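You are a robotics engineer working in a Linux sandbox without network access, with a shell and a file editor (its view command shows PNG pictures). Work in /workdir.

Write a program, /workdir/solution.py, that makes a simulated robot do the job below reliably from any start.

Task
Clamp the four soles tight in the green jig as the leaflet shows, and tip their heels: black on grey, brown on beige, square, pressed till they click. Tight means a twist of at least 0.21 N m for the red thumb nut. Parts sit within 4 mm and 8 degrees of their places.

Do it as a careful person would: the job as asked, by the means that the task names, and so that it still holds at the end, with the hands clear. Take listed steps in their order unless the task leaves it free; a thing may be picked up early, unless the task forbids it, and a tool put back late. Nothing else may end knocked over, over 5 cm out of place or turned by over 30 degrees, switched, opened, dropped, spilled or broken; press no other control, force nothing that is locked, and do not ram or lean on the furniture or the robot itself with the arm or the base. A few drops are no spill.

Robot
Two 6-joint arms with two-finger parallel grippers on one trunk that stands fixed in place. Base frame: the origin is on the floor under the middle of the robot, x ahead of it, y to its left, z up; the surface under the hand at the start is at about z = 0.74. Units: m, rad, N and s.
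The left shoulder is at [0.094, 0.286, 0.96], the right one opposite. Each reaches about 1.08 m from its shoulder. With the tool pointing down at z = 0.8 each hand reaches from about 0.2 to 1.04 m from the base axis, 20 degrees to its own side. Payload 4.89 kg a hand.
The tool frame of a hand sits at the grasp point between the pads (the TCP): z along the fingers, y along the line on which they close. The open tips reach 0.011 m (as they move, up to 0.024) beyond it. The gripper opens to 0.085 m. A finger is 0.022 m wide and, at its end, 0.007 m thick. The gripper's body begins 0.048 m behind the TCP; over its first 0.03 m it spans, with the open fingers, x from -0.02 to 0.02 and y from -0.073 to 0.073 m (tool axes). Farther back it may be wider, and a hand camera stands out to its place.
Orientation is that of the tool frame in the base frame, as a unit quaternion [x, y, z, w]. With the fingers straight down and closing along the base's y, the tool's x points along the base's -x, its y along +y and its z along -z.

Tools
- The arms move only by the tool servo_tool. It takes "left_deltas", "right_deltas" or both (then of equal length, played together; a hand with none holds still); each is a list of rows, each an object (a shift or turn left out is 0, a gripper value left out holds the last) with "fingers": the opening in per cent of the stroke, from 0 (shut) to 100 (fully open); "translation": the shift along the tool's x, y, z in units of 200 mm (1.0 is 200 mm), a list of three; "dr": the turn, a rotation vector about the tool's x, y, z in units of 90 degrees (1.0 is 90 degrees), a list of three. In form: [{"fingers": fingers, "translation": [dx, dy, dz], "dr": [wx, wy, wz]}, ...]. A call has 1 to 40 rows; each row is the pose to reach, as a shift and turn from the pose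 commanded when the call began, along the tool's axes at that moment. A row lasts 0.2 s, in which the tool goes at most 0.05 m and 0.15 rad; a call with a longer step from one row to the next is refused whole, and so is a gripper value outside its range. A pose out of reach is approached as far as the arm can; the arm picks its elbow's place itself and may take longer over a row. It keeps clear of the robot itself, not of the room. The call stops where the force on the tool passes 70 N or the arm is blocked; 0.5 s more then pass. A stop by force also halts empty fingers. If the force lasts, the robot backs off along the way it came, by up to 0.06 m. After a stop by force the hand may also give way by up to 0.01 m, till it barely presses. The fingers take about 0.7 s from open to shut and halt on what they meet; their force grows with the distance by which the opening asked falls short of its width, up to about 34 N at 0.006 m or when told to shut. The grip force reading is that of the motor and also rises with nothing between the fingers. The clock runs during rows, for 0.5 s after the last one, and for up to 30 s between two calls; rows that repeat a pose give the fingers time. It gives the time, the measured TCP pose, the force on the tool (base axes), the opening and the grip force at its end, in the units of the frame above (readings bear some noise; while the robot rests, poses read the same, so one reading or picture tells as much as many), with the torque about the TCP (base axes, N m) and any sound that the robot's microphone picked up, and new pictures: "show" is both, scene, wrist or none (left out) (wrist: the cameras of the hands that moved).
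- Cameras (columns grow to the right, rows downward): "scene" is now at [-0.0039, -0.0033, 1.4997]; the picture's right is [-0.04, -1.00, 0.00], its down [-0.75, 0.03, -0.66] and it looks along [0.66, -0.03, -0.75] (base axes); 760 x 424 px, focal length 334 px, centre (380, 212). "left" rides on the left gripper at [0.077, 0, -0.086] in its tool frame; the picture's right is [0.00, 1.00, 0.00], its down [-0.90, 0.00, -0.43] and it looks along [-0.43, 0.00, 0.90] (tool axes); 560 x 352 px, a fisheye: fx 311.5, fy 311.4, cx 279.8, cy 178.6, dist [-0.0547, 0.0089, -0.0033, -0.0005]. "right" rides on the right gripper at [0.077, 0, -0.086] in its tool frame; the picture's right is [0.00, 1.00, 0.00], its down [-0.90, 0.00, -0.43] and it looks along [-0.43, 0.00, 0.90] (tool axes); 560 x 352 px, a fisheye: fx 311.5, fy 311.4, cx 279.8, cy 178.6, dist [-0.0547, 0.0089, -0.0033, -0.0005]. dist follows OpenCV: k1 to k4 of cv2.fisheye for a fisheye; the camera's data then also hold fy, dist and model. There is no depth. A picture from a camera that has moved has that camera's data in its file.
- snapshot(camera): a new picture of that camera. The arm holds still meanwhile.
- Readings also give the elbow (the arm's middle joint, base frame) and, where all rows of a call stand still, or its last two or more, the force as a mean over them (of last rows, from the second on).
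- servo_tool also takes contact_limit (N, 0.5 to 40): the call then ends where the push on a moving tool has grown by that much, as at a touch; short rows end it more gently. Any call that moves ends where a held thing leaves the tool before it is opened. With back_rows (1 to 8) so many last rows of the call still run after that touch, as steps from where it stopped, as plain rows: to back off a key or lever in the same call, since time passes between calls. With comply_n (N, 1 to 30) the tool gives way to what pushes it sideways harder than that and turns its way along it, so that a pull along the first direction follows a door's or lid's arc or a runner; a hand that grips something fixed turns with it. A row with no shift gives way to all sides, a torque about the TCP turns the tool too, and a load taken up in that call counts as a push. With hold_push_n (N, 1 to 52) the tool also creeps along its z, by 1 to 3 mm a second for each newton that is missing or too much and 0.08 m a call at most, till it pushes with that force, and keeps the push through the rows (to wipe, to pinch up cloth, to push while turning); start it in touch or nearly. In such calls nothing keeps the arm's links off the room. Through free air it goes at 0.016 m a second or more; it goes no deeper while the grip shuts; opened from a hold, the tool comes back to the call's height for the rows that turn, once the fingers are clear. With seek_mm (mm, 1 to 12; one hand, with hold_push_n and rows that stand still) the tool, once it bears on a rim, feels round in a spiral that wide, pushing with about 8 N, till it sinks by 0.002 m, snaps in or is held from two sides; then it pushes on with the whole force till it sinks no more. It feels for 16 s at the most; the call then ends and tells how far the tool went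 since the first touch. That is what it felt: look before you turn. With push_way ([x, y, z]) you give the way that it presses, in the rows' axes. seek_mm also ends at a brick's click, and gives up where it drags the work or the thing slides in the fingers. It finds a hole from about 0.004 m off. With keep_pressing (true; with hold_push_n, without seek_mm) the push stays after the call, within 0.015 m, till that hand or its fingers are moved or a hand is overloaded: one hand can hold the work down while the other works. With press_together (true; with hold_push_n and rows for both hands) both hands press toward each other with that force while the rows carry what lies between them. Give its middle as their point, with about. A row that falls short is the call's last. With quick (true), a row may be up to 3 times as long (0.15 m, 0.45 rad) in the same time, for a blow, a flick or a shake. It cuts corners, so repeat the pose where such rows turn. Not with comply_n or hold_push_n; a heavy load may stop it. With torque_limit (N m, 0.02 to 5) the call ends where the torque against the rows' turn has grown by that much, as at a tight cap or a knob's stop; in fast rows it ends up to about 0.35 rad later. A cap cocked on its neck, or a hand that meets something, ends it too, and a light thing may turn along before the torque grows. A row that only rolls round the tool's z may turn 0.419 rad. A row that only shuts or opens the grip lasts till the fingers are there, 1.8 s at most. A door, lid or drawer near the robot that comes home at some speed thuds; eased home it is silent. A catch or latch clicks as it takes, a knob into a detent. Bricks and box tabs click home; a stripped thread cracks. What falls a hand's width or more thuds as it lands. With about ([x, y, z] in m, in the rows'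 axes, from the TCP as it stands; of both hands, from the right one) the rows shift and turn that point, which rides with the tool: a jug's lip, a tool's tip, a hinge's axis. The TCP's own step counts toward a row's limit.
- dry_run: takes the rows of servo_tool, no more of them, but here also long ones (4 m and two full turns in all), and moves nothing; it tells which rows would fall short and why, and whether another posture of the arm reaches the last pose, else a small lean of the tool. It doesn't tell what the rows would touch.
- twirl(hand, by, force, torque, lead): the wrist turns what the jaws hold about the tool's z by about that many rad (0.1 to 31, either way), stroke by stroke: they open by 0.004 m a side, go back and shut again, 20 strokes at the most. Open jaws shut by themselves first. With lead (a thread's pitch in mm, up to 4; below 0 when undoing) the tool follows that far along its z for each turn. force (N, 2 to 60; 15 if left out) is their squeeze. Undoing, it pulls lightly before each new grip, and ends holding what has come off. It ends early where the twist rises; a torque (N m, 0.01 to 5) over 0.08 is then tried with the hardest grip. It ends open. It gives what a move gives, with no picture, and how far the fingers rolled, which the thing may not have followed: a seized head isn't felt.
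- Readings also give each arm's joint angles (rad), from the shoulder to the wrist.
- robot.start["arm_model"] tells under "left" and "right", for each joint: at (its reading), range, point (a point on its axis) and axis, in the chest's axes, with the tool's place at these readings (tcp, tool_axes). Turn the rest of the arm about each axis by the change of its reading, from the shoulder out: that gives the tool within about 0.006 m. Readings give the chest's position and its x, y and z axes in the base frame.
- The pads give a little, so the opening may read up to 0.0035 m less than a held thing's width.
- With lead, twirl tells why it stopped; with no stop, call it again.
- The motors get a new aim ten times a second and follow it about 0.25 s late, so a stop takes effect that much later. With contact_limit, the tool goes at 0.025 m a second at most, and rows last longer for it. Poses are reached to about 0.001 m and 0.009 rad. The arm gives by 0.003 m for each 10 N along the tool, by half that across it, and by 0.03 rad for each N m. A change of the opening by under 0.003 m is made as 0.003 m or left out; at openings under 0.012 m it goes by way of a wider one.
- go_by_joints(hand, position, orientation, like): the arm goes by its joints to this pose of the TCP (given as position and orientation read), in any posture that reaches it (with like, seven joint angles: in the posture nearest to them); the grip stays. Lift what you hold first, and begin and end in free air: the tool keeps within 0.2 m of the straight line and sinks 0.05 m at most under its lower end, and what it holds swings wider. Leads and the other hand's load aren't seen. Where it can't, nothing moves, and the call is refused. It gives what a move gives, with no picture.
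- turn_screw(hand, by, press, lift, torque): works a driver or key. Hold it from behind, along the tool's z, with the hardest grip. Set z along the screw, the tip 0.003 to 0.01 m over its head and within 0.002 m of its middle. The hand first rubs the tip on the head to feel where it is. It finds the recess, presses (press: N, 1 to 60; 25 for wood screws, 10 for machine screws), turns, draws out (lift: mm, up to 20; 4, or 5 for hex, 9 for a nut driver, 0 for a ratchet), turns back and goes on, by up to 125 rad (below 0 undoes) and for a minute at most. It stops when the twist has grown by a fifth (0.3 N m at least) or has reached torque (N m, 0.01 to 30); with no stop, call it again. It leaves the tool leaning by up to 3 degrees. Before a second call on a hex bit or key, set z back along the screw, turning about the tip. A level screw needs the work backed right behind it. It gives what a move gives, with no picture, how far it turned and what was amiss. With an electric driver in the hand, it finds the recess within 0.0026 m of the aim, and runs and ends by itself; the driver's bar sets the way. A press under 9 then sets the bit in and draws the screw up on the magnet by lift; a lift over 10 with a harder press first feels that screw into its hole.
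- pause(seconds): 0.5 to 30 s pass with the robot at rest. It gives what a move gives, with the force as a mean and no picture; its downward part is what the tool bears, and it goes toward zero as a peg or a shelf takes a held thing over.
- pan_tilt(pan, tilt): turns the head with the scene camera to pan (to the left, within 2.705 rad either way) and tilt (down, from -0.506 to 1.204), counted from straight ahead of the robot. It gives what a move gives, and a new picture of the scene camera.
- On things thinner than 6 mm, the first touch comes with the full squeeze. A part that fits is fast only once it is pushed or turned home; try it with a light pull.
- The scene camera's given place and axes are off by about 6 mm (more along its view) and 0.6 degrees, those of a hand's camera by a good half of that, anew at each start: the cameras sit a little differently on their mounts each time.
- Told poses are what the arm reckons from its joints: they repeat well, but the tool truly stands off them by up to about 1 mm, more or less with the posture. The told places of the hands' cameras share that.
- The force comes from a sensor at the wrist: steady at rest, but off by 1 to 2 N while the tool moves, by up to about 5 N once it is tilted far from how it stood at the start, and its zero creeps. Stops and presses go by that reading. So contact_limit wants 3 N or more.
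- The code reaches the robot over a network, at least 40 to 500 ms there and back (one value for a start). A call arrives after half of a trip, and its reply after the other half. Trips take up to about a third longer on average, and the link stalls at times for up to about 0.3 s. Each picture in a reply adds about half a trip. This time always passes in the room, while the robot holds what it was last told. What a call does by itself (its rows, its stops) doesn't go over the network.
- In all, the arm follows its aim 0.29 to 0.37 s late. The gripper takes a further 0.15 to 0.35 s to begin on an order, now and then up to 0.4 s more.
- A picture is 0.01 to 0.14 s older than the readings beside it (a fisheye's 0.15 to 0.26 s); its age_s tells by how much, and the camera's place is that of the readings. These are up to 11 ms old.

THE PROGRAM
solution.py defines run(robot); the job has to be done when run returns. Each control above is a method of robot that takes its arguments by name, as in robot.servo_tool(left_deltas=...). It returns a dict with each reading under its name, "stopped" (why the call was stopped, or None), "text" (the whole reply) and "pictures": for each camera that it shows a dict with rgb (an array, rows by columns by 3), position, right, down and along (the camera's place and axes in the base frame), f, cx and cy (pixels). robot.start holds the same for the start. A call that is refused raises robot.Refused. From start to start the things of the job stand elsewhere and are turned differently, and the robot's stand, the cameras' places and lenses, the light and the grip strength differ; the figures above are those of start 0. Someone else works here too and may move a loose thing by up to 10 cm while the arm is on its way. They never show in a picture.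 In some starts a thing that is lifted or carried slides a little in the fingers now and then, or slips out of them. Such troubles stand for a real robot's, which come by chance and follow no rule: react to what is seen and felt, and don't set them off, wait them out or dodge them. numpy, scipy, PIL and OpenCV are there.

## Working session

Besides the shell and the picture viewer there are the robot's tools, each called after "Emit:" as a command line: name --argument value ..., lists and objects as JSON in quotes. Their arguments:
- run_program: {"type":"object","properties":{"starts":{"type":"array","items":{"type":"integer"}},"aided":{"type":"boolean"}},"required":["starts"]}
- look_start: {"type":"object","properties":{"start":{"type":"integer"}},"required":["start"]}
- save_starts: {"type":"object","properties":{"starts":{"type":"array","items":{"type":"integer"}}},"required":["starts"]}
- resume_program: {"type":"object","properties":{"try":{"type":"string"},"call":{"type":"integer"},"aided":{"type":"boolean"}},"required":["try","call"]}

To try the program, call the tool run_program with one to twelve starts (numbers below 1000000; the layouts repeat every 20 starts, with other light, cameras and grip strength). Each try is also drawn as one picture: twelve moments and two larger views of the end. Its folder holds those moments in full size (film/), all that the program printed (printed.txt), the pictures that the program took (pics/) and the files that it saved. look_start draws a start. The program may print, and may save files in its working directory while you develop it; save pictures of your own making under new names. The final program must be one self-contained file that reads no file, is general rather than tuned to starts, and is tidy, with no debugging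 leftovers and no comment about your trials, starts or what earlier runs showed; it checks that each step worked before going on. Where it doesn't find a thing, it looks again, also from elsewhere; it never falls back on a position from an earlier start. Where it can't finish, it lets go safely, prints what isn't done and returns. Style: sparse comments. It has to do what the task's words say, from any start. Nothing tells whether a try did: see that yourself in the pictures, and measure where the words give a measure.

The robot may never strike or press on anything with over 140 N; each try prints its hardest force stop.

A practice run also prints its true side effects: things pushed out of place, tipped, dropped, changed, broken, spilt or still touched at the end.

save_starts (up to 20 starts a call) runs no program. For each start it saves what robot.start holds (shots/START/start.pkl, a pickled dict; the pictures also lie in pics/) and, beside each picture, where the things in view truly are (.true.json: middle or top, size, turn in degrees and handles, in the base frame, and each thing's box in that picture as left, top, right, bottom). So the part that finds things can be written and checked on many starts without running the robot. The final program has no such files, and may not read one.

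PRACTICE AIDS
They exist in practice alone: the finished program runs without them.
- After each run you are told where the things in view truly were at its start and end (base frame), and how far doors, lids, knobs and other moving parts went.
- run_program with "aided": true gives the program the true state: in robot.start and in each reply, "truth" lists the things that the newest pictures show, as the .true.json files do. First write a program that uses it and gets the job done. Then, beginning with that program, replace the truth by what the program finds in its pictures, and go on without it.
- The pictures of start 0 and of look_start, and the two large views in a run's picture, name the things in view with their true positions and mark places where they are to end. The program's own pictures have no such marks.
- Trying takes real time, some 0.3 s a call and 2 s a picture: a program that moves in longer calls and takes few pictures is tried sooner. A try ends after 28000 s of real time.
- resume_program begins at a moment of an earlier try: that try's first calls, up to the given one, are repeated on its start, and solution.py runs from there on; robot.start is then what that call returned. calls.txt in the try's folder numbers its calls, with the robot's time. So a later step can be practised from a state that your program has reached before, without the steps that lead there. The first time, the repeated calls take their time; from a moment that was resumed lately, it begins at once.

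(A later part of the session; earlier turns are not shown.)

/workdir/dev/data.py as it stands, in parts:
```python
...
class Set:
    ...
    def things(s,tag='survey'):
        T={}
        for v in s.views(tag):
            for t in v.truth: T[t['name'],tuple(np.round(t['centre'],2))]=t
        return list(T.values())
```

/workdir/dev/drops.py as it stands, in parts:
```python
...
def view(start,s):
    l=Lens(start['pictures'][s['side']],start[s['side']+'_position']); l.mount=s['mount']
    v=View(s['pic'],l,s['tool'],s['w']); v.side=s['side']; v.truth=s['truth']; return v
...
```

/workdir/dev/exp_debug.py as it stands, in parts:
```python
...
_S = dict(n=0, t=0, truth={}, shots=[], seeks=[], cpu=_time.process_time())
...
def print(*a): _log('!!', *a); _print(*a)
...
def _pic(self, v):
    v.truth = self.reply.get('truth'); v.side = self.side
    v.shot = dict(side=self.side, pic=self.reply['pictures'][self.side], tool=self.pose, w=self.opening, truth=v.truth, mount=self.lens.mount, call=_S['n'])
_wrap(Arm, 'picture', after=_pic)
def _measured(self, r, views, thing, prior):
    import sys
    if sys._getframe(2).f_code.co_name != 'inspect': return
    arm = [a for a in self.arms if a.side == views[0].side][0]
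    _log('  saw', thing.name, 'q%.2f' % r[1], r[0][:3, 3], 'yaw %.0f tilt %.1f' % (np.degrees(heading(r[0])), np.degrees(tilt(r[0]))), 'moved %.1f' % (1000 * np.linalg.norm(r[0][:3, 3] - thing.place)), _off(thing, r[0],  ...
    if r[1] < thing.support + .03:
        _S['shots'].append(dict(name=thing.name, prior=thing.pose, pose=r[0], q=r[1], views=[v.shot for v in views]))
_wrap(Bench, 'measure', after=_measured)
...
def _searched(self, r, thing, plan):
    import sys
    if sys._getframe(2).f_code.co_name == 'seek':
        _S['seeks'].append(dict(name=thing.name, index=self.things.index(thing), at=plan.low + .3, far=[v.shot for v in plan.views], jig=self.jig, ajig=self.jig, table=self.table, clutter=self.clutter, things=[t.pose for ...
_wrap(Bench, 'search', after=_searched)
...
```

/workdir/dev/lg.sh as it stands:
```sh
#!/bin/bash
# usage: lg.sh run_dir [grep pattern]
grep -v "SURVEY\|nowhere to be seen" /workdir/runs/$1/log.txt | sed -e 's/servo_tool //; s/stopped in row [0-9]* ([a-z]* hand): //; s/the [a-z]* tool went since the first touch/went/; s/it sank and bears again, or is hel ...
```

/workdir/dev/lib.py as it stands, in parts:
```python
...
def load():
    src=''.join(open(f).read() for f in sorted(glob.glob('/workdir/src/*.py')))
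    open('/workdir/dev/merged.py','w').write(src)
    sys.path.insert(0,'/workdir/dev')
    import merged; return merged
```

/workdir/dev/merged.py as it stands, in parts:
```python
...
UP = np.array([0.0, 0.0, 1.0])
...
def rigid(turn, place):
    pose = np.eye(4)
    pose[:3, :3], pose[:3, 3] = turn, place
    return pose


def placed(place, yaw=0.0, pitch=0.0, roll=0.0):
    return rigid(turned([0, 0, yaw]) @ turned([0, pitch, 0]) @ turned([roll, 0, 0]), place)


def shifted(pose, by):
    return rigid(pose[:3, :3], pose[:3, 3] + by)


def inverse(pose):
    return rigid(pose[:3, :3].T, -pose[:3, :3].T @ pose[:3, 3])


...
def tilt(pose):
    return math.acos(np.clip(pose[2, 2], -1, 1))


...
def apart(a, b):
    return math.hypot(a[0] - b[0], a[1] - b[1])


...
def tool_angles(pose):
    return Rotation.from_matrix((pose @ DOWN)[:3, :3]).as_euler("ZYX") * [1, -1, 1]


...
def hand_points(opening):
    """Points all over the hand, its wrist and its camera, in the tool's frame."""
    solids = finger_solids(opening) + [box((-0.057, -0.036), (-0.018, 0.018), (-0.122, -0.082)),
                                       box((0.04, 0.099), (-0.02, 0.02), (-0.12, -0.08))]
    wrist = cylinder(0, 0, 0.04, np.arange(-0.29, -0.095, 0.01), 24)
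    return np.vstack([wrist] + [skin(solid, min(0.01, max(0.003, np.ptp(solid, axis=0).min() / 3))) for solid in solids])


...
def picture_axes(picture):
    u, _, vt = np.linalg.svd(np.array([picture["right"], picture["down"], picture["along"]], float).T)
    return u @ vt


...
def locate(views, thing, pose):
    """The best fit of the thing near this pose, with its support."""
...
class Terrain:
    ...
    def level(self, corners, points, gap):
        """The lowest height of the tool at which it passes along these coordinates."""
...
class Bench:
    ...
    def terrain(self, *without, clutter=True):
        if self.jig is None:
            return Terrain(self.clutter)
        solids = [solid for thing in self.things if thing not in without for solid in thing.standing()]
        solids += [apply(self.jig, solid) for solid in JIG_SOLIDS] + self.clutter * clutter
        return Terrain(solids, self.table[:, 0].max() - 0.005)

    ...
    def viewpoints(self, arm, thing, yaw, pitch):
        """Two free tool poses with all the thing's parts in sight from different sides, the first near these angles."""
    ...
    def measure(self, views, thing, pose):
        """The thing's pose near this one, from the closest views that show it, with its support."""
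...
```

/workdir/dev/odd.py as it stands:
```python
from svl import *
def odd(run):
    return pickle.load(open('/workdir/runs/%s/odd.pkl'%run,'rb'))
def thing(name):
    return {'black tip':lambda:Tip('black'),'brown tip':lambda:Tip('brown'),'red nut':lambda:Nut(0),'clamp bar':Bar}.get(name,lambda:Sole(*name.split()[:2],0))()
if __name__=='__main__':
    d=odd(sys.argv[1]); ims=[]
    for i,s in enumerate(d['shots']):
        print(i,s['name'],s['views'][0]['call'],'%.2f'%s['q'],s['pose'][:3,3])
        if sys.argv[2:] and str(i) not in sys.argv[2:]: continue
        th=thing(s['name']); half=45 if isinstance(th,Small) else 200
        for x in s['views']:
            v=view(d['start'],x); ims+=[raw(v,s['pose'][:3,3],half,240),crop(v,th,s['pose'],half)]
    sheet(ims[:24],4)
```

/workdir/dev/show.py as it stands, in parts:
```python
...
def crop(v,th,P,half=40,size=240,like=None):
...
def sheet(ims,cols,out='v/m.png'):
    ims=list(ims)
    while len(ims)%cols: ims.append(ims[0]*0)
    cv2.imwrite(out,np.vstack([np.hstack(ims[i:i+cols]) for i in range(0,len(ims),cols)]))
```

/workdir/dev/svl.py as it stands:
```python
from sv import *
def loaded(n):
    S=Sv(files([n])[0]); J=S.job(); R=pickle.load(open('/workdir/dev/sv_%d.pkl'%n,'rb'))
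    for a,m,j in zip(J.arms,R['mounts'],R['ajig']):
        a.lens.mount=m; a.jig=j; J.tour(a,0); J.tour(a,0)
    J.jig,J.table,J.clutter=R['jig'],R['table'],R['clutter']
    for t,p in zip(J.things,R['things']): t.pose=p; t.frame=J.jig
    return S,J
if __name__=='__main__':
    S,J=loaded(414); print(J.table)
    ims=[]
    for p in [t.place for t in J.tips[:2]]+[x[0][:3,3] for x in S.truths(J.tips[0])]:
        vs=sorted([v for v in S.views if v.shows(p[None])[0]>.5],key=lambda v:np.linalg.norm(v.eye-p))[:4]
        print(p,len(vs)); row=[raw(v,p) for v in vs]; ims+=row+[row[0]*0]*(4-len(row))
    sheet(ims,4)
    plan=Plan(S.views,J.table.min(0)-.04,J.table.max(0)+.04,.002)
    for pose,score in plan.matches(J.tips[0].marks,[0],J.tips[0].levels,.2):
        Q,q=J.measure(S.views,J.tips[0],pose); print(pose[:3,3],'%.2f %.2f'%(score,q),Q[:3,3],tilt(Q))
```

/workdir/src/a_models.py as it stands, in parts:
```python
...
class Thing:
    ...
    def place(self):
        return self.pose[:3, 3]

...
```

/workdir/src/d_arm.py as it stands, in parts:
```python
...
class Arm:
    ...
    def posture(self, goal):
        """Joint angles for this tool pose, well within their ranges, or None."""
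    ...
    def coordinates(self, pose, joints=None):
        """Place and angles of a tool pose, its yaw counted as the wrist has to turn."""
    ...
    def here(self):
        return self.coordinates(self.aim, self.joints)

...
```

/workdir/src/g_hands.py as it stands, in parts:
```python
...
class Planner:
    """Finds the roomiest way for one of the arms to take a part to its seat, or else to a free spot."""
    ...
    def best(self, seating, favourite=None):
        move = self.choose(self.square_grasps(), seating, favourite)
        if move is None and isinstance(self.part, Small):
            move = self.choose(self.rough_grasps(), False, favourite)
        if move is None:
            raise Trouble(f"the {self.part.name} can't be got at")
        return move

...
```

Emit:
run_program --starts '[420,425,432,429]' --aided true

```text
start 420: the program ran to its end; ended at 1768 s after 477 calls; force stops 0; side effects: none; picture: runs/028_start420/film.png
truly, at the start (base frame, m): left grey sandal sole middle [0.618, 0.263, 0.763], turned -178.0 degrees; right grey sandal sole middle [0.618, -0.263, 0.763], turned 179.0 degrees; left beige sandal sole middle [0.618, 0.369, 0.763], turned 179.0 degrees; right beige sandal sole middle [0.561, -0.402, 0.763], turned 180.0 degrees; clamp bar middle [0.792, 0.123, 0.747], turned 90.0 degrees; red thumb nut middle [0.813, 0.35, 0.749], turned -23.0 degrees; red thumb nut middle [0.628, 0.453, 0.749], turned 167.0 degrees; black peg tip middle [0.806, -0.231, 0.748], turned 64.0 degrees; black peg tip middle [0.862, -0.427, 0.748], turned -114.0 degrees; brown peg tip middle [0.904, -0.268, 0.748], turned -102.0 degrees; brown peg tip middle [0.571, -0.046, 0.76], turned 11.0 degrees;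 water coupling middle [0.645, 0.525, 0.772], turned 90.0 degrees; seat core middle [0.55, 0.525, 0.748], turned -90.0 degrees; copper sprue bush middle [0.7, 0.525, 0.762], turned -90.0 degrees; guide pillar middle [0.765, 0.525, 0.792], turned -90.0 degrees; cavity block middle [0.55, 0.602, 0.766], turned -90.0 degrees
truly, at the end (base frame, m): left grey sandal sole middle [0.619, 0.144, 0.775], turned 180.0 degrees; right grey sandal sole middle [0.619, 0.046, 0.775], turned 180.0 degrees; left beige sandal sole middle [0.619, -0.046, 0.775], turned 180.0 degrees; right beige sandal sole middle [0.618, -0.143, 0.775], turned 180.0 degrees; clamp bar middle [0.659, -0.001, 0.773], turned 90.0 degrees; red thumb nut middle [0.658, 0.095, 0.789], turned -27.0 degrees; red thumb nut middle [0.658, -0.095, 0.789], turned 133.0 degrees; black peg tip middle [0.725, 0.047, 0.794], turned 180.0 degrees; black peg tip middle [0.725, 0.142, 0.794], turned -1.0 degrees; brown peg tip middle [0.724, -0.142, 0.794], turned 180.0 degrees; brown peg tip middle [0.724, -0.048, 0.795], turned -1.0 degrees; cavity block middle [0.55, 0.602, 0.766], turned -90.0 degrees; brass thumb nut middle [0.53, 0.69, 0.749], turned 90.0 degrees; seat core middle [0.55, 0.525, 0.748], turned -90.0 degrees; core pin middle [0.53, 0.765, 0.758], turned -90.0 degrees; water coupling middle [0.645, 0.525, 0.772], turned 90.0 degrees
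Trying to put the right grey sole in its place: the right grey sole slipped out.
Trying to put the right grey sole in its place: the right grey sole wasn't caught.
Trying to put the red nut in its place: the red nut slipped out.
Trying to set a black tip on the left grey sole: the black tip slipped out.
Trying to set a black tip on the right grey sole: the black tip slipped out.
Trying to set a black tip on the right grey sole: the fingers met something above the black tip.
The soles are clamped and the heels are tipped.

start 425: the program ran to its end; ended at 1439 s after 386 calls; force stops 0; side effects: none; picture: runs/028_start425/film.png
truly, at the start (base frame, m): left grey sandal sole middle [0.618, 0.363, 0.763], turned -178.0 degrees; right grey sandal sole middle [0.595, -0.167, 0.763], turned 175.0 degrees; left beige sandal sole middle [0.548, 0.494, 0.763], turned -179.0 degrees; right beige sandal sole middle [0.606, -0.32, 0.763], turned 20.0 degrees; clamp bar middle [0.806, 0.138, 0.747], turned -91.0 degrees; red thumb nut middle [0.947, 0.37, 0.749], turned -80.0 degrees; red thumb nut middle [0.79, 0.407, 0.749], turned 94.0 degrees; black peg tip middle [0.605, -0.004, 0.76], turned -104.0 degrees; black peg tip middle [0.834, -0.154, 0.748], turned -100.0 degrees; brown peg tip middle [0.704, 0.012, 0.76], turned -128.0 degrees; brown peg tip middle [0.772, 0.008, 0.748], turned 123.0 degrees; tip holder middle [0.802, -0.179, 0.753], turned -90.0 degrees; water coupling middle [0.645, 0.625, 0.772], turned 90.0 degrees; seat core middle [0.55, 0.625, 0.748], turned -90.0 degrees; copper sprue bush middle [0.7, 0.625, 0.762], turned -90.0 degrees; drilled holder middle [0.705, 0.625, 0.753], turned -90.0 degrees
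truly, at the end (base frame, m): left grey sandal sole middle [0.618, 0.244, 0.775], turned -180.0 degrees; right grey sandal sole middle [0.619, 0.146, 0.775], turned 180.0 degrees; left beige sandal sole middle [0.619, 0.054, 0.775], turned 180.0 degrees; right beige sandal sole middle [0.619, -0.043, 0.775], turned -180.0 degrees; clamp bar middle [0.658, 0.101, 0.773], turned -90.0 degrees; red thumb nut middle [0.658, 0.005, 0.789], turned -82.0 degrees; red thumb nut middle [0.658, 0.195, 0.789], turned 63.0 degrees; black peg tip middle [0.723, 0.244, 0.794], turned -90.0 degrees; black peg tip middle [0.725, 0.147, 0.794], turned -90.0 degrees; brown peg tip middle [0.725, 0.052, 0.794], turned 178.0 degrees; brown peg tip middle [0.725, -0.042, 0.794], turned 90.0 degrees; seat core middle [0.55, 0.625, 0.748], turned -90.0 degrees; cavity block middle [0.55, 0.702, 0.766], turned -90.0 degrees; water coupling middle [0.645, 0.625, 0.772], turned 90.0 degrees; brass thumb nut middle [0.53, 0.79, 0.749], turned 90.0 degrees; cavity block middle [0.65, 0.702, 0.766], turned 90.0 degrees
Trying to put the red nut in its place: the red nut slipped out.
Trying to put the red nut in its place: there is no free way.
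Trying to put the red nut in its place: there is no free way.
Trying to put the red nut in its place: there is no free way.
The soles are clamped and the heels are tipped.

start 432: the program ran to its end; ended at 2180 s after 584 calls; force stops 0; side effects: none; picture: runs/028_start432/film.png
truly, at the start (base frame, m): left grey sandal sole middle [0.718, 0.413, 0.763], turned -178.0 degrees; right grey sandal sole middle [0.718, -0.113, 0.763], turned 179.0 degrees; left beige sandal sole middle [0.718, 0.519, 0.763], turned 179.0 degrees; right beige sandal sole middle [0.638, -0.249, 0.763], turned 177.0 degrees; clamp bar middle [0.9, 0.15, 0.747], turned -90.0 degrees; red thumb nut middle [0.964, 0.457, 0.749], turned -153.0 degrees; red thumb nut middle [0.726, 0.599, 0.749], turned 90.0 degrees; black peg tip middle [0.809, 0.071, 0.76], turned -97.0 degrees; black peg tip middle [0.739, 0.161, 0.76], turned -86.0 degrees; brown peg tip middle [0.954, -0.099, 0.748], turned -128.0 degrees; brown peg tip middle [0.669, -0.002, 0.76], turned 158.0 degrees; seat core middle [0.65, 0.675, 0.748], turned -90.0 degrees; water coupling middle [0.745, 0.675, 0.772], turned 90.0 degrees; cavity block middle [0.65, 0.752, 0.766], turned -90.0 degrees; copper sprue bush middle [0.8, 0.675, 0.762], turned -90.0 degrees; cavity block middle [0.75, 0.752, 0.766], turned 90.0 degrees
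truly, at the end (base frame, m): left grey sandal sole middle [0.718, 0.294, 0.775], turned -180.0 degrees; right grey sandal sole middle [0.719, 0.196, 0.775], turned 180.0 degrees; left beige sandal sole middle [0.718, 0.104, 0.775], turned 180.0 degrees; right beige sandal sole middle [0.719, 0.006, 0.775], turned -180.0 degrees; clamp bar middle [0.758, 0.15, 0.773], turned -90.0 degrees; red thumb nut middle [0.758, 0.245, 0.789], turned -174.0 degrees; red thumb nut middle [0.758, 0.055, 0.789], turned 72.0 degrees; black peg tip middle [0.823, 0.293, 0.794], turned 1.0 degrees; black peg tip middle [0.825, 0.197, 0.795], turned -90.0 degrees; brown peg tip middle [0.823, 0.103, 0.805], turned 179.0 degrees; brown peg tip middle [0.825, 0.007, 0.794], turned -180.0 degrees; seat core middle [0.65, 0.675, 0.748], turned -90.0 degrees; cavity block middle [0.65, 0.752, 0.766], turned -90.0 degrees; water coupling middle [0.745, 0.675, 0.772], turned 90.0 degrees; cavity block middle [0.75, 0.752, 0.766], turned 90.0 degrees; copper sprue bush middle [0.8, 0.675, 0.762], turned -90.0 degrees
Trying to put the left beige sole in its place: the left beige sole slipped out.
Trying to put the red nut in its place: the red nut slipped out.
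Trying to set a black tip on the left grey sole: the black tip slipped out.
Trying to set a black tip on the right grey sole: the black tip slipped out.
Trying to set a brown tip on the left beige sole: the left beige sole is not to be made out.
Trying to set a brown tip on the left beige sole: the left beige sole is not to be made out.
Trying to set a brown tip on the left beige sole: the left beige sole is not to be made out.
Trying to set a brown tip on the left beige sole: the left beige sole is not to be made out.
Trying to set a brown tip on the left beige sole: the left beige sole is not to be made out.
Trying to set a brown tip on the left beige sole: the left beige sole is not to be made out.
Trying to set a brown tip on the left beige sole: the left beige sole is not to be made out.
Trying to set a brown tip on the left beige sole: the left beige sole is not to be made out.
Trying to set a brown tip on the left beige sole: the left beige sole is not to be made out.
Trying to set a brown tip on the left beige sole: the left beige sole is not to be made out.
Trying to set a brown tip on the left beige sole: the left beige sole is not to be made out.
Trying to set a brown tip on the right beige sole: the brown tip slipped out.
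Not done: set a brown tip on the left beige sole.

start 429: the program ran to its end; ended at 1841 s after 468 calls; force stops 0; side effects: none; picture: runs/028_start429/film.png
truly, at the start (base frame, m): left grey sandal sole middle [0.609, 0.217, 0.763], turned 179.0 degrees; right grey sandal sole middle [0.599, -0.319, 0.763], turned 173.0 degrees; left beige sandal sole middle [0.859, 0.354, 0.763], turned -12.0 degrees; right beige sandal sole middle [0.544, -0.485, 0.763], turned 13.0 degrees; clamp bar middle [0.798, -0.047, 0.747], turned -91.0 degrees; red thumb nut middle [0.773, 0.181, 0.749], turned 108.0 degrees; red thumb nut middle [0.833, 0.248, 0.749], turned 4.0 degrees; black peg tip middle [0.832, -0.188, 0.752], turned 174.0 degrees; black peg tip middle [0.741, -0.198, 0.76], turned -156.0 degrees; brown peg tip middle [0.682, -0.059, 0.76], turned -121.0 degrees; brown peg tip middle [0.853, -0.449, 0.748], turned 79.0 degrees; water coupling middle [0.645, 0.475, 0.772], turned 90.0 degrees; seat core middle [0.55, 0.475, 0.748], turned -90.0 degrees; copper sprue bush middle [0.7, 0.475, 0.762], turned -90.0 degrees; tip holder middle [0.805, -0.365, 0.753], turned -90.0 degrees; guide pillar middle [0.765, 0.475, 0.792], turned -90.0 degrees
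truly, at the end (base frame, m): left grey sandal sole middle [0.618, 0.094, 0.775], turned -180.0 degrees; right grey sandal sole middle [0.619, -0.004, 0.775], turned -180.0 degrees; left beige sandal sole middle [0.619, -0.096, 0.775], turned 179.0 degrees; right beige sandal sole middle [0.619, -0.194, 0.775], turned -180.0 degrees; clamp bar middle [0.657, -0.05, 0.773], turned -90.0 degrees; red thumb nut middle [0.658, 0.045, 0.789], turned 155.0 degrees; red thumb nut middle [0.658, -0.145, 0.789], turned -18.0 degrees; black peg tip middle [0.725, -0.002, 0.794], turned 90.0 degrees; black peg tip middle [0.63, 0.05, 0.758], turned 140.0 degrees; brown peg tip middle [0.724, -0.192, 0.794], turned -90.0 degrees; brown peg tip middle [0.724, -0.098, 0.794], turned 89.0 degrees; cavity block middle [0.55, 0.552, 0.766], turned -90.0 degrees; brass thumb nut middle [0.53, 0.64, 0.749], turned 90.0 degrees; core pin middle [0.53, 0.715, 0.758], turned -90.0 degrees; seat core middle [0.55, 0.475, 0.748], turned -90.0 degrees; cavity block middle [0.65, 0.552, 0.766], turned 90.0 degrees
Trying to put the red nut in its place: the red nut slipped out.
Trying to set a black tip on the left grey sole: the black tip slipped out.
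Trying to set a black tip on the left grey sole: the black tip can't be got at.
Trying to set a black tip on the left grey sole: the black tip can't be got at.
Trying to set a black tip on the left grey sole: the black tip can't be got at.
Trying to set a black tip on the left grey sole: the black tip can't be got at.
Trying to set a black tip on the left grey sole: the black tip can't be got at.
Trying to set a black tip on the left grey sole: the black tip can't be got at.
Trying to set a black tip on the left grey sole: the black tip can't be got at.
Trying to set a black tip on the left grey sole: the black tip can't be got at.
Trying to set a black tip on the left grey sole: the black tip can't be got at.
Trying to set a black tip on the left grey sole: the black tip can't be got at.
Not done: set a black tip on the left grey sole.
```

```bash
cd /workdir && F="hover off\|held w\|twirl"; dev/lg.sh 028_start420 | grep -v "$F" | awk '/PUT right grey/{f=1} f' | head -16 | cut -c1-175; echo ...; dev/lg.sh 028_start420 | grep -v "$F\|saw .* sole" | grep -B3 -A12 "met something" | cut -c1-175; echo; echo 432; dev/lg.sh 028_start432 | grep -v "$F" | grep -B6 -A6 -m1 "INJECT brown\|not to be made"| cut -c1-175; dev/lg.sh 028_start432 | grep -v "$F" | grep -B5 -A8 -m1 "sole slipped"| cut -c1-175; echo 429; dev/lg.sh 028_start429 | grep -v "$F\|saw .* sole" | awk '/INJECT black/{f=1} f' | head -14 | cut -c1-175
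```

```text
[52 197s] PUT right grey sole [0.6188 -0.2616 0.7395] cpu 58
[55 210s] saw right grey sole q0.99 [0.6188 -0.2615 0.7396] yaw -1 tilt 0.2 moved 0.1 TRUE err [0.7 0.3 -0.4] yaw 0.0 tilt 0
[55 210s] take right [0.6477 -0.2636 0.7663] [-0.02 0. -0.] 0.078 -> [0.6476 0.0461 0.7786] [-0. -0. 0.] 0.06 True
[61 225s] {} right [0.5257 -0.1642 0.8129] F [-0.3, -0.2, 0.2] w 0.0012 the held thing left the tool
[62 226s] SEEK right grey sole [0.4957 -0.1623 0.7837]
[66 239s] found [0.4466 -0.2238 0.7397] tilt 1
[66 239s] !! Trying to put the right grey sole in its place: the right grey sole slipped out.
[66 239s] PUT right grey sole [0.4466 -0.2238 0.7397] cpu 61
[68 250s] saw right grey sole q0.99 [0.4466 -0.2239 0.74] yaw 2 tilt 0.3 moved 0.3 TRUE err [-0.3 -0.1 -0.] yaw 0.4 tilt 0
[68 250s] take right [0.4755 -0.2243 0.7736] [0.04 -0.15 -0.] 0.078 -> [0.6475 0.0461 0.7855] [-0. -0.15 -0.] 0.06 True
[71 260s] shut on 0.0 [0.4757 -0.224 0.7757]
[72 262s] !! Trying to put the right grey sole in its place: the right grey sole wasn't caught.
[72 262s] PUT right grey sole [0.4466 -0.2239 0.74] cpu 64
[75 271s] saw right grey sole q0.99 [0.447 -0.2242 0.7396] yaw 2 tilt 0.2 moved 0.6 TRUE err [0.1 -0.4 -0.4] yaw 0.2 tilt 0
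[75 271s] take right [0.476 -0.2247 0.7688] [0.04 0. -0.] 0.078 -> [0.6476 0.0461 0.7811] [-0. -0. 0.] 0.06 True
[81 292s] {'cl': 5} right [0.6491 0.0463 0.7852] F [0.0, -0.2, 2.2] w 0.0357 touch
...
[371 1469s] saw black tip q0.58 [0.3684 -0.1009 0.7476] yaw 133 tilt 81.6 moved 12.5 TRUE err [1.3 -0.4 -1.3] yaw -33.9 tilt 180
[371 1469s] take right [0.3549 -0.1025 0.7695] [2.86 -0.94 -0.22] 0.028 -> [0.7043 0.0472 0.822] [-0. 0.48 0.] 0.028 True
[375 1486s] {'cl': 5} right [0.3552 -0.1029 0.789] F [-1.5, 2.8, 0.0] w 0.0275 right hand out of reach, approached as far as the arm can: row 3 (row 3: the arm would meet the 
[375 1486s] !! Trying to set a black tip on the right grey sole: the fingers met something above the black tip.
[375 1486s] PUT black tip [0.3684 -0.1009 0.7476] cpu 151
[380 1507s] saw black tip q0.78 [0.3736 -0.1013 0.7463] yaw -103 tilt 180.0 moved 5.4 TRUE err [0.6 -0.3 4.3] yaw -0.1 tilt 180
[380 1507s] take right [0.3771 -0.0863 0.7632] [1.34 -1.1 -0.] 0.028 -> [0.3386 -0.1 0.7676] [0. 0.59 0.] 0.028 False
[392 1543s] {'cl': 3} right [0.3391 -0.0997 0.7664] F [-1.2, 1.5, 0.3] w 0.018 touch
[394 1545s] PUT black tip [0.3575 -0.0998 0.7529] cpu 165
[399 1566s] saw black tip q0.78 [0.3635 -0.1002 0.7493] yaw 0 tilt 90.0 moved 7.0 TRUE err [-0.5 -0.4 0.3] yaw 0.0 tilt 90
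[399 1566s] take right [0.3767 -0.0997 0.7715] [0.04 -0.95 -0.] 0.028 -> [0.702 0.0471 0.819] [-0. 0.63 0.] 0.028 True
[407 1592s] {'cl': 3} right [0.7025 0.0471 0.8223] F [-1.1, 1.7, 0.0] w 0.018 touch
[408 1594s] {'cl': 6} right [0.7025 0.0471 0.82] F [-0.8, 1.7, 0.9] w 0.018 touch
[412 1605s] saw black tip q0.79 [0.7249 0.0467 0.8053] yaw -0 tilt 0.0 moved 1.3 seat [0.7 -0.5 4.9] -0.1 TRUE err [-0.1 -0.3 -1.7] yaw -0.1 tilt 2
[412 1605s] PRESS black tip [0.7249 0.0467 0.8053] cpu 178
[415 1612s] {'cl': 3} right [0.7252 0.0471 0.833] F [0.0, -0.4, 1.2] w 0.0 touch

432
[402 1496s] saw brown tip q0.83 [0.8227 0.1027 0.8111] yaw -1 tilt 0.0 moved 2.5 seat [-1.1 -0.3 10.9] -0.9 TRUE err [-0.3 -0.3 0.1] yaw 0.1 tilt 0
[402 1496s] PUT brown tip [0.8227 0.1027 0.8111] cpu 143
[405 1511s] saw left beige sole q0.52 [0.7188 0.1055 0.757] yaw 3 tilt 4.4 moved 5.8 seat [0.5 3.6 5.] 2.8 TRUE err [0.8 2.7 5.] yaw 2.8 tilt 0
[407 1518s] saw left beige sole q0.53 [0.7189 0.1065 0.7576] yaw 4 tilt 4.7 moved 6.8 seat [0.6 4.7 5.6] 3.6 TRUE err [0.9 3.7 5.6] yaw 3.5 tilt 0
[409 1527s] saw left beige sole q0.53 [0.7186 0.1046 0.7548] yaw 2 tilt 3.0 moved 3.4 seat [0.3 2.7 2.8] 1.9 TRUE err [0.6 1.8 2.8] yaw 1.9 tilt 0
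[411 1537s] saw left beige sole q0.50 [0.7183 0.1083 0.755] yaw 5 tilt 2.9 moved 6.2 seat [0. 6.5 3.] 4.9 TRUE err [0.3 5.5 3.] yaw 4.9 tilt 0
[411 1537s] !! Trying to set a brown tip on the left beige sole: the left beige sole is not to be made out.
[411 1537s] PUT brown tip [0.8227 0.1027 0.8111] cpu 147
[413 1543s] saw left beige sole q0.53 [0.7189 0.1046 0.7564] yaw 2 tilt 4.0 moved 4.9 seat [0.6 2.7 4.4] 1.8 TRUE err [0.9 1.8 4.4] yaw 1.8 tilt 0
[415 1551s] saw left beige sole q0.55 [0.7171 0.1066 0.7485] yaw 4 tilt 2.0 moved 5.0 seat [-1.2 4.7 -3.5] 3.7 TRUE err [-0.9 3.8 -3.5] yaw 3.7 tilt 0
[417 1559s] saw left beige sole q0.49 [0.7184 0.1045 0.7547] yaw 2 tilt 2.7 moved 3.2 seat [0.1 2.6 2.7] 1.9 TRUE err [0.4 1.7 2.7] yaw 1.9 tilt 0
[419 1569s] saw left beige sole q0.50 [0.7188 0.1027 0.7589] yaw 1 tilt 5.9 moved 7.1 seat [0.6 0.8 6.9] 0.6 TRUE err [0.8 -0.1 6.9] yaw 0.6 tilt 0
[419 1569s] !! Trying to set a brown tip on the left beige sole: the left beige sole is not to be made out.
[104 338s] saw left beige sole q0.99 [0.7187 0.517 0.7398] yaw -2 tilt 0.1 moved 0.4 TRUE err [0.7 -0.8 -0.2] yaw -0.5 tilt 0
[104 338s] take left [0.7477 0.5178 0.7665] [-0.03 0. 0.] 0.078 -> [0.7473 0.1034 0.7786] [-0. -0. 0.] 0.06 True
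[109 350s] {} left [0.6264 0.5158 0.8122] F [0.0, 0.0, 0.2] w 0.026 the held thing left the tool
[110 351s] SEEK left beige sole [0.5986 0.5149 0.7845]
[114 364s] found [0.6016 0.5201 0.7397] tilt 0
[114 364s] !! Trying to put the left beige sole in its place: the left beige sole slipped out.
[114 364s] PUT left grey sole [0.7176 0.2922 0.7519] cpu 69
[116 373s] saw left grey sole q0.93 [0.7177 0.2923 0.752] yaw 0 tilt 0.4 moved 0.1 seat [-0.7 0.4 0.] 0.3 TRUE err [-0.3 -0.5 0.] yaw 0.2 tilt 0
[116 373s] PUT left beige sole [0.6016 0.5201 0.7397] cpu 70
[118 381s] saw left beige sole q0.99 [0.6017 0.5201 0.7396] yaw 2 tilt 0.3 moved 0.2 TRUE err [0.6 -0.7 -0.4] yaw 0.3 tilt 0
[118 381s] take left [0.6305 0.5229 0.7663] [0.04 -0. 0.] 0.078 -> [0.7474 0.1034 0.7786] [-0. -0.01 -0.] 0.06 True
[130 409s] {'cl': 5} left [0.7468 0.1031 0.7798] F [-0.2, -0.2, 1.7] w 0.0363 touch
[135 419s] saw left beige sole q0.98 [0.7182 0.1024 0.7517] yaw -0 tilt 0.4 moved 0.8 seat [-0.1 0.6 -0.3] -0.0 TRUE err [0.2 -0.4 -0.3] yaw -0.0 tilt 0
[135 419s] PUT right beige sole [0.6383 -0.2477 0.7394] cpu 72
429
[316 1318s] INJECT black tip [0.5613 0.0515 0.8158]
[320 1325s] SEEK black tip [0.5817 0.0567 0.8316]
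[324 1339s] found [0.6345 0.0467 0.7594] tilt 56
[324 1339s] !! Trying to set a black tip on the left grey sole: the black tip slipped out.
[324 1339s] PUT black tip [0.6345 0.0467 0.7594] cpu 132
[326 1363s] saw black tip q0.42 [0.6325 0.0463 0.7582] yaw -66 tilt 66.0 moved 2.4 TRUE err [-1.7 -0.2 -2.2] yaw -26.0 tilt 56
[328 1371s] saw black tip q0.64 [0.6341 0.0463 0.7598] yaw -41 tilt 53.8 moved 0.7 TRUE err [0.3 -0.6 -1.7] yaw -0.8 tilt 56
[328 1371s] !! Trying to set a black tip on the left grey sole: the black tip can't be got at.
[328 1371s] PUT black tip [0.6341 0.0463 0.7598] cpu 143
[330 1385s] saw black tip q0.64 [0.6341 0.0463 0.7598] yaw -41 tilt 53.8 moved 0.0 TRUE err [0.3 -0.6 -1.7] yaw -0.8 tilt 56
[330 1385s] !! Trying to set a black tip on the left grey sole: the black tip can't be got at.
[330 1385s] PUT black tip [0.6341 0.0463 0.7598] cpu 152
[332 1398s] saw black tip q0.65 [0.6341 0.0463 0.7598] yaw -41 tilt 53.8 moved 0.0 TRUE err [0.4 -0.6 -1.7] yaw -0.8 tilt 56
[332 1398s] !! Trying to set a black tip on the left grey sole: the black tip can't be got at.
```

```bash
cd /workdir && dev/lg.sh 028_start432 | grep -B9 -m1 "saw brown tip q0.83 .0.8227"| cut -c1-175; grep -m1 "would meet" runs/028_start420/log.txt | cut -c1-400; dev/lg.sh 028_start425 | grep -B3 -A1 "no free way"| cut -c1-175;  dev/lg.sh 028_start420 | grep -v "hover off\|twirl\|saw .* sole" | grep -A18 "INJECT black" | tail -19 | cut -c1-175; grep -c "slipped out" runs/02[0-8]*/printed.txt | grep -v ":0"; grep -c INJECT runs/02[78]*/log.txt
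```

```text
[380 1437s] saw black tip q0.79 [0.8246 0.196 0.8003] yaw 0 tilt 0.0 moved 5.0 seat [0.2 -0.4 -0.8] -0.2 TRUE err [-0.4 -1. -0.7] yaw 0.1 tilt 1
[380 1437s] PUT brown tip [0.9533 -0.0981 0.7538] cpu 136
[383 1454s] saw left beige sole q0.99 [0.7183 0.103 0.7518] yaw -0 tilt 0.1 moved 0.4 seat [0. 0.6 -0.2] -0.1 TRUE err [0.3 0.2 -0.2] yaw -0.0 tilt 0
[385 1461s] saw brown tip q0.78 [0.9548 -0.0982 0.7542] yaw 52 tilt 0.0 moved 1.5 TRUE err [0.8 0.8 0.2] yaw -0.4 tilt 0
[385 1461s] take right [0.9536 -0.0997 0.7752] [0.9 0.3 -0.] 0.028 -> [0.8219 0.103 0.8268] [-0. 0.3 -0.] 0.028 True
[391 1474s] held w 0.018 off [-0.6 -0. -0.]
[396 1483s] hover off [-0.2 -0.4 13.9] w 0.018 
[397 1486s] {'cl': 3} right [0.8219 0.1025 0.8311] F [-0.1, -0.4, 0.8] w 0.018 touch
[398 1488s] {'cl': 6} right [0.8218 0.1025 0.8301] F [-0.4, -0.6, 1.3] w 0.018 touch
[402 1496s] saw brown tip q0.83 [0.8227 0.1027 0.8111] yaw -1 tilt 0.0 moved 2.5 seat [-1.1 -0.3 10.9] -0.9 TRUE err [-0.3 -0.3 0.1] yaw 0.1 tilt 0
[375 1486s]     servo_tool {'contact_limit': 5} right [ 0.3552 -0.1029  0.789 ] F [-1.5, 2.8, 0.0] w 0.0275 right hand out of reach, approached as far as the arm can: row 3 (row 3: the arm would meet the robot's body; short by 0.003 m and 0.0 rad)
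[187 602s] PUT red nut [0.9481 0.3691 0.7518] cpu 80
[189 615s] saw red nut q0.79 [0.9473 0.3701 0.7526] yaw 17 tilt 0.0 moved 1.5 TRUE err [0.3 0.1 0.3] yaw -0.0 tilt 0
[189 615s] take left [0.9466 0.3713 0.7693] [-1.05 0.15 0.] 0.044 -> [0.6564 0.006 0.8165] [-0.83 0.15 -0.] 0.044 True
[189 615s] !! Trying to put the red nut in its place: there is no free way.
[189 615s] PUT red nut [0.9473 0.3701 0.7526] cpu 83
[191 624s] saw red nut q0.75 [0.9472 0.37 0.7526] yaw 21 tilt 0.0 moved 0.2 TRUE err [0.2 0. 0.3] yaw 0.0 tilt 0
[191 624s] take left [0.9472 0.37 0.7679] [-1.05 0. 0.] 0.044 -> [0.6573 0.005 0.8151] [-0.36 0. 0.] 0.044 True
[191 624s] !! Trying to put the red nut in its place: there is no free way.
[191 624s] PUT red nut [0.9472 0.37 0.7526] cpu 86
[193 633s] saw red nut q0.77 [0.9472 0.3701 0.7526] yaw 22 tilt 0.0 moved 0.1 TRUE err [0.2 0.1 0.3] yaw -0.0 tilt 0
[193 633s] take left [0.9465 0.3713 0.7693] [-1.05 0.15 0.] 0.044 -> [0.6564 0.006 0.8165] [-0.9 0.15 -0.] 0.044 True
[193 633s] !! Trying to put the red nut in its place: there is no free way.
[193 633s] PUT red nut [0.9472 0.3701 0.7526] cpu 91
[336 1354s] INJECT black tip [0.775 -0.1214 0.826]
[340 1360s] SEEK black tip [0.7693 -0.1026 0.8411]
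[344 1374s] found [0.7753 -0.0956 0.7424] tilt 180
[344 1374s] !! Trying to set a black tip on the right grey sole: the black tip slipped out.
[344 1374s] PUT black tip [0.7753 -0.0956 0.7424] cpu 124
[346 1386s] saw black tip q0.86 [0.7753 -0.0956 0.7424] yaw 47 tilt 180.0 moved 0.0 TRUE err [0.3 0.4 0.4] yaw -0.9 tilt 180
[346 1386s] take right [0.7753 -0.0956 0.7664] [0. 0. 0.] 0.029 ROUGH -> [0.3572 -0.1 0.7664] [0. 0. 0.] 0.029 False
[350 1395s] held w 0.0252 off [0.7 0. 0.]
[354 1407s] {'cl': 3} right [0.358 -0.1001 0.7666] F [-0.2, -0.1, 0.8] w 0.0252 touch
[356 1410s] PUT black tip [0.3572 -0.1001 0.7426] cpu 128
[358 1420s] saw black tip q0.83 [0.3565 -0.0998 0.7457] yaw -133 tilt 180.0 moved 3.2 TRUE err [-0.5 0.2 3.7] yaw -0.7 tilt 180
[358 1420s] take right [0.3678 -0.1102 0.7626] [-0.75 -1.1 0.] 0.028 -> [0.3386 -0.1 0.7676] [0. 0.59 0.] 0.028 False
[361 1434s] held w 0.018 off [-0.1 -0.1 0.3]
[364 1445s] {'cl': 3} right [0.3382 -0.1002 0.7663] F [-0.7, 1.7, 0.6] w 0.018 touch
[366 1448s] PUT black tip [0.3572 -0.1001 0.7532] cpu 139
[371 1469s] saw black tip q0.58 [0.3684 -0.1009 0.7476] yaw 133 tilt 81.6 moved 12.5 TRUE err [1.3 -0.4 -1.3] yaw -33.9 tilt 180
[371 1469s] take right [0.3549 -0.1025 0.7695] [2.86 -0.94 -0.22] 0.028 -> [0.7043 0.0472 0.822] [-0. 0.48 0.] 0.028 True
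[375 1486s] {'cl': 5} right [0.3552 -0.1029 0.789] F [-1.5, 2.8, 0.0] w 0.0275 right hand out of reach, approached as far as the arm can: row 3 (row 3: the arm would meet the 
[375 1486s] !! Trying to set a black tip on the right grey sole: the fingers met something above the black tip.
runs/022_start203/printed.txt:1
runs/023_start200/printed.txt:1
runs/024_start301/printed.txt:1
runs/024_start304/printed.txt:1
runs/024_start313/printed.txt:1
runs/024_start315/printed.txt:1
runs/027_start420/printed.txt:3
runs/027_start425/printed.txt:1
runs/027_start432/printed.txt:3
runs/028_start420/printed.txt:4
runs/028_start425/printed.txt:1
runs/028_start429/printed.txt:2
runs/028_start432/printed.txt:5
runs/027_start420/log.txt:3
runs/027_start425/log.txt:1
runs/027_start432/log.txt:3
runs/028_start420/log.txt:3
runs/028_start425/log.txt:1
runs/028_start429/log.txt:2
runs/028_start432/log.txt:3
```

```bash
cd /workdir && ls runs/028_start420/pics | wc -l; ls runs/028_start420/pics | sed -n '250,275p' | tr '\n' ' '; sed -n '356,359p;368,372p' runs/028_start420/calls.txt | cut -c1-100; python3 dev/odd.py 028_start420; cat runs/028_start420/pics/$(ls runs/028_start420/pics | grep json | tail -1) | cut -c1-600
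```

```text
288
465_right.png 466_right.json 466_right.png 472_right.json 472_right.png 473_right.json 473_right.png 474_right.json 474_right.png 475_right.json 475_right.png 476_right.json 476_right.png 477_right.json 477_right.png 494_right.json 494_right.png 495_right.json 495_right.png 504_right.json 504_right.png 505_right.json 505_right.png 506_right.json 506_right.png 507_right.json 356 1409.7 s servo_tool
357 1416.9 s servo_tool
358 1419.8 s servo_tool
359 1429.6 s servo_tool
368 1458.0 s servo_tool
369 1461.6 s servo_tool
370 1465.8 s servo_tool
371 1468.7 s servo_tool
372 1482.3 s servo_tool
{"position": [0.685, -0.0746, 0.9688], "right": [0.8661, 0.4998, -0.001], "down": [0.4502, -0.7792, 0.436], "along": [0.2171, -0.378, -0.9], "f": 311.5, "cx": 279.8, "cy": 178.6, "fy": 311.4, "dist": [-0.0547, 0.0089, -0.0033, -0.0005], "model": "fisheye", "age_s": 0.253}Traceback (most recent call last):
  File "/workdir/dev/odd.py", line 14, in <module>
    sheet(ims[:24],4)
    ~~~~~^^^^^^^^^^^^
  File "/workdir/dev/show.py", line 17, in sheet
    cv2.imwrite(out,np.vstack([np.hstack(ims[i:i+cols]) for i in range(0,len(ims),cols)]))
                    ~~~~~~~~~^^^^^^^^^^^^^^^^^^^^^^^^^^^^^^^^^^^^^^^^^^^^^^^^^^^^^^^^^^^^
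    return _nx.concatenate(arrs, 0, dtype=dtype, casting=casting)
           ~~~~~~~~~~~~~~~^^^^^^^^^^^^^^^^^^^^^^^^^^^^^^^^^^^^^^^
ValueError: need at least one array to concatenate
```

```bash
cd /workdir && python3 - <<'EOF'
s=open('/workdir/dev/exp_debug.py').read()
s=s.replace("v.shot = dict(side=self.side, pic=self.reply['pictures'][self.side], tool","v.shot = dict(side=self.side, file=__import__('re').findall(r'pics/\\d+_' + self.side + '.png', self.reply['text']), pic={k: x for k, x in self.reply['pictures'][self.side].items() if k != 'rgb'}, tool")
s=s.replace("""    if r[1] < thing.support + .03:
        _S['shots'].append(dict(name=thing.name, prior=thing.pose, pose=r[0], q=r[1], views=[v.shot for v in views]))""","""    _S['shots'].append(dict(name=thing.name, index=self.things.index(thing), prior=thing.pose, pose=r[0], q=r[1], views=[v.shot for v in views], **_state(self)))""")
s=s.replace("jig=self.jig, ajig=self.jig, table=self.table, clutter=self.clutter, things=[t.pose for t in self.things]))","**_state(self)))")
s=s.replace("def _measured(","def _state(self): return dict(jig=self.jig, ajig=self.jig, table=self.table, clutter=self.clutter, things=[t.pose for t in self.things], seats=[getattr(t, 'seat', None) for t in self.things], frames=[t.frame for t in self.things])\ndef _measured(")
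open('/workdir/dev/exp_debug.py','w').write(s)
EOF
cat > dev/t.py <<'EOF'
from odd import *
import json
run='028_start420'; d=odd(run); sh=[x for s in d['seeks'] for x in s['far'] if x['side']=='right'][0]
cam=lambda p:rigid(picture_axes(p),p['position']); K=inverse(cam(sh['pic']))@sh['tool']
vs=[]
for f in sorted(glob.glob('runs/%s/pics/*_right.json'%run)):
    p=json.load(open(f))
    if apart(p['position'],[.36,-.1])<.17 and int(f.split('/')[-1][:3])>400:
        p['rgb']=cv2.imread(f[:-4]+'png')[:,:,::-1].copy(); v=view(d['start'],dict(sh,pic=p,tool=cam(p)@K,w=.085)); vs.append(v); print(f[-15:],v.eye,tool_angles(v.tool))
pickle.dump(vs,open('/tmp/vs.pkl','wb'))
S,J=loaded(400); th=J.tips[0]; ims=[]
for t in J.parts: t.pose=None
for k in range(0,len(vs)-1,2):
    P=placed([.362,-.1,.745],0,np.pi); Q,q=J.measure(vs[k:k+2],th,P); print(Q[:3,3]*1000,np.degrees(tilt(Q)),q, locate(vs[k:k+2],th,P)[1])
    for v in vs[k:k+2]: ims+=[raw(v,Q[:3,3],45,240),crop(v,th,Q,45)]
sheet(ims[:16],4)
EOF
python3 dev/t.py
```

```text
/408_right.json [ 0.27 -0.02  0.89] [-0.75  0.26  0.  ]
/410_right.json [ 0.33 -0.08  0.93] [-0.75 -0.25  0.01]
/422_right.json [ 0.24 -0.1   0.9 ] [-0.01  0.25 -0.  ]
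/423_right.json [ 0.33 -0.1   0.94] [ 0.   -0.25 -0.  ]
/432_right.json [ 0.48 -0.13  0.89] [ 2.86  0.24 -0.  ]
/433_right.json [ 0.4  -0.11  0.93] [ 2.86 -0.25 -0.01]
/451_right.json [ 0.24 -0.1   0.9 ] [ 0.    0.26 -0.01]
/452_right.json [ 0.32 -0.1   0.94] [ 0.   -0.25 -0.01]
/477_right.json [ 0.28 -0.    0.92] [-0. -0.  0.]
[356.12 -99.46 745.8 ] 180.0 0.8239370521568544 0.8239370521568453
[ 373.64 -101.64  742.4 ] 179.99999914622634 0.80177534 0.26767235450885646
[ 373.17 -100.08  742.4 ] 179.99999914622634 0.78957546 0.22351870964180826
[ 363.6 -100.4  749.4] 90.0 0.771843 0.36294528758404004
```

View /workdir/v/m.png

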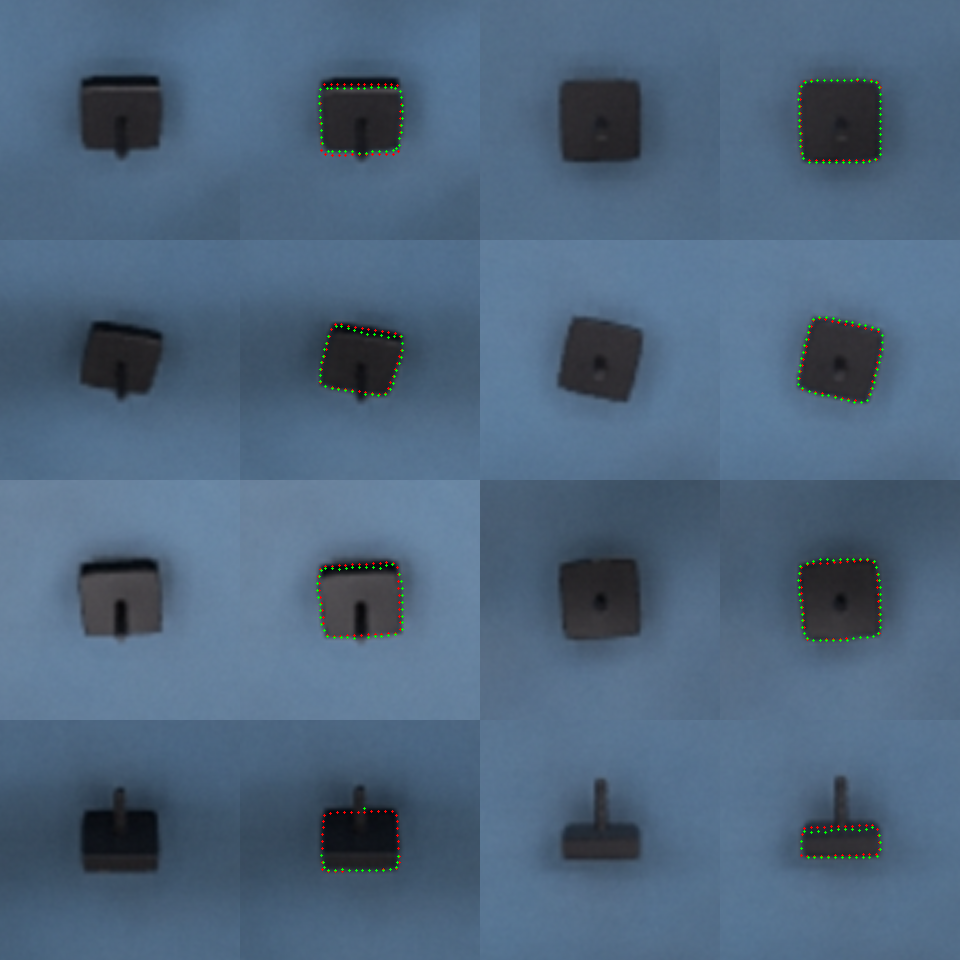

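```bash
cd /workdir && cat > dev/t.py <<'EOF'
from svl import *
S,J=loaded(405)
for p in J.soles+[J.bar]: p.pose=J.jig@p.seat
nut=max(J.nuts,key=lambda n:n.place[0]); arm=J.arms[0]
m=Planner(J,nut).best(True); print(m.grasp.tool[:3,3],tool_angles(m.grasp.tool))
vp=J.viewpoints(arm,nut,*tool_angles(m.grasp.tool)[:2])
for v in vp: print(v[:3,3],tool_angles(v))
arm.aim=arm.pose=vp[0]; arm.joints=arm.posture(vp[0])
T=J.terrain(); there=arm.coordinates(m.grasp.tool); lv=T.level([there,there],hand_points(m.opening),.008); print(lv)
hover=shifted(m.grasp.tool,max(.024,lv-there[2])*UP)
pts=np.vstack([hand_points(m.opening),hand_points(.085)]); s,e=arm.here(),arm.coordinates(hover)
print(T.level([s,s],pts,.015),T.level([s,e],pts,.015),T.level([e,e],pts,.015),T.level([e,e],hand_points(m.opening),.015))
print([arm.posture(shifted(hover,r*UP)) is not None for r in np.arange(0,.3,.03)])
EOF
python3 dev/t.py
```

```text
[0.95 0.37 0.77] [-1.05  0.3   0.  ]
[0.94 0.39 0.83] [-1.05  0.25 -0.  ]
[0.93 0.38 0.83] [-0.52  0.25  0.  ]
0.7911362877690814
0.7945048433372468 0.7981362877690814 0.7981362877690814 0.7981362877690814
[True, True, True, True, True, True, True, True, True, False]
```

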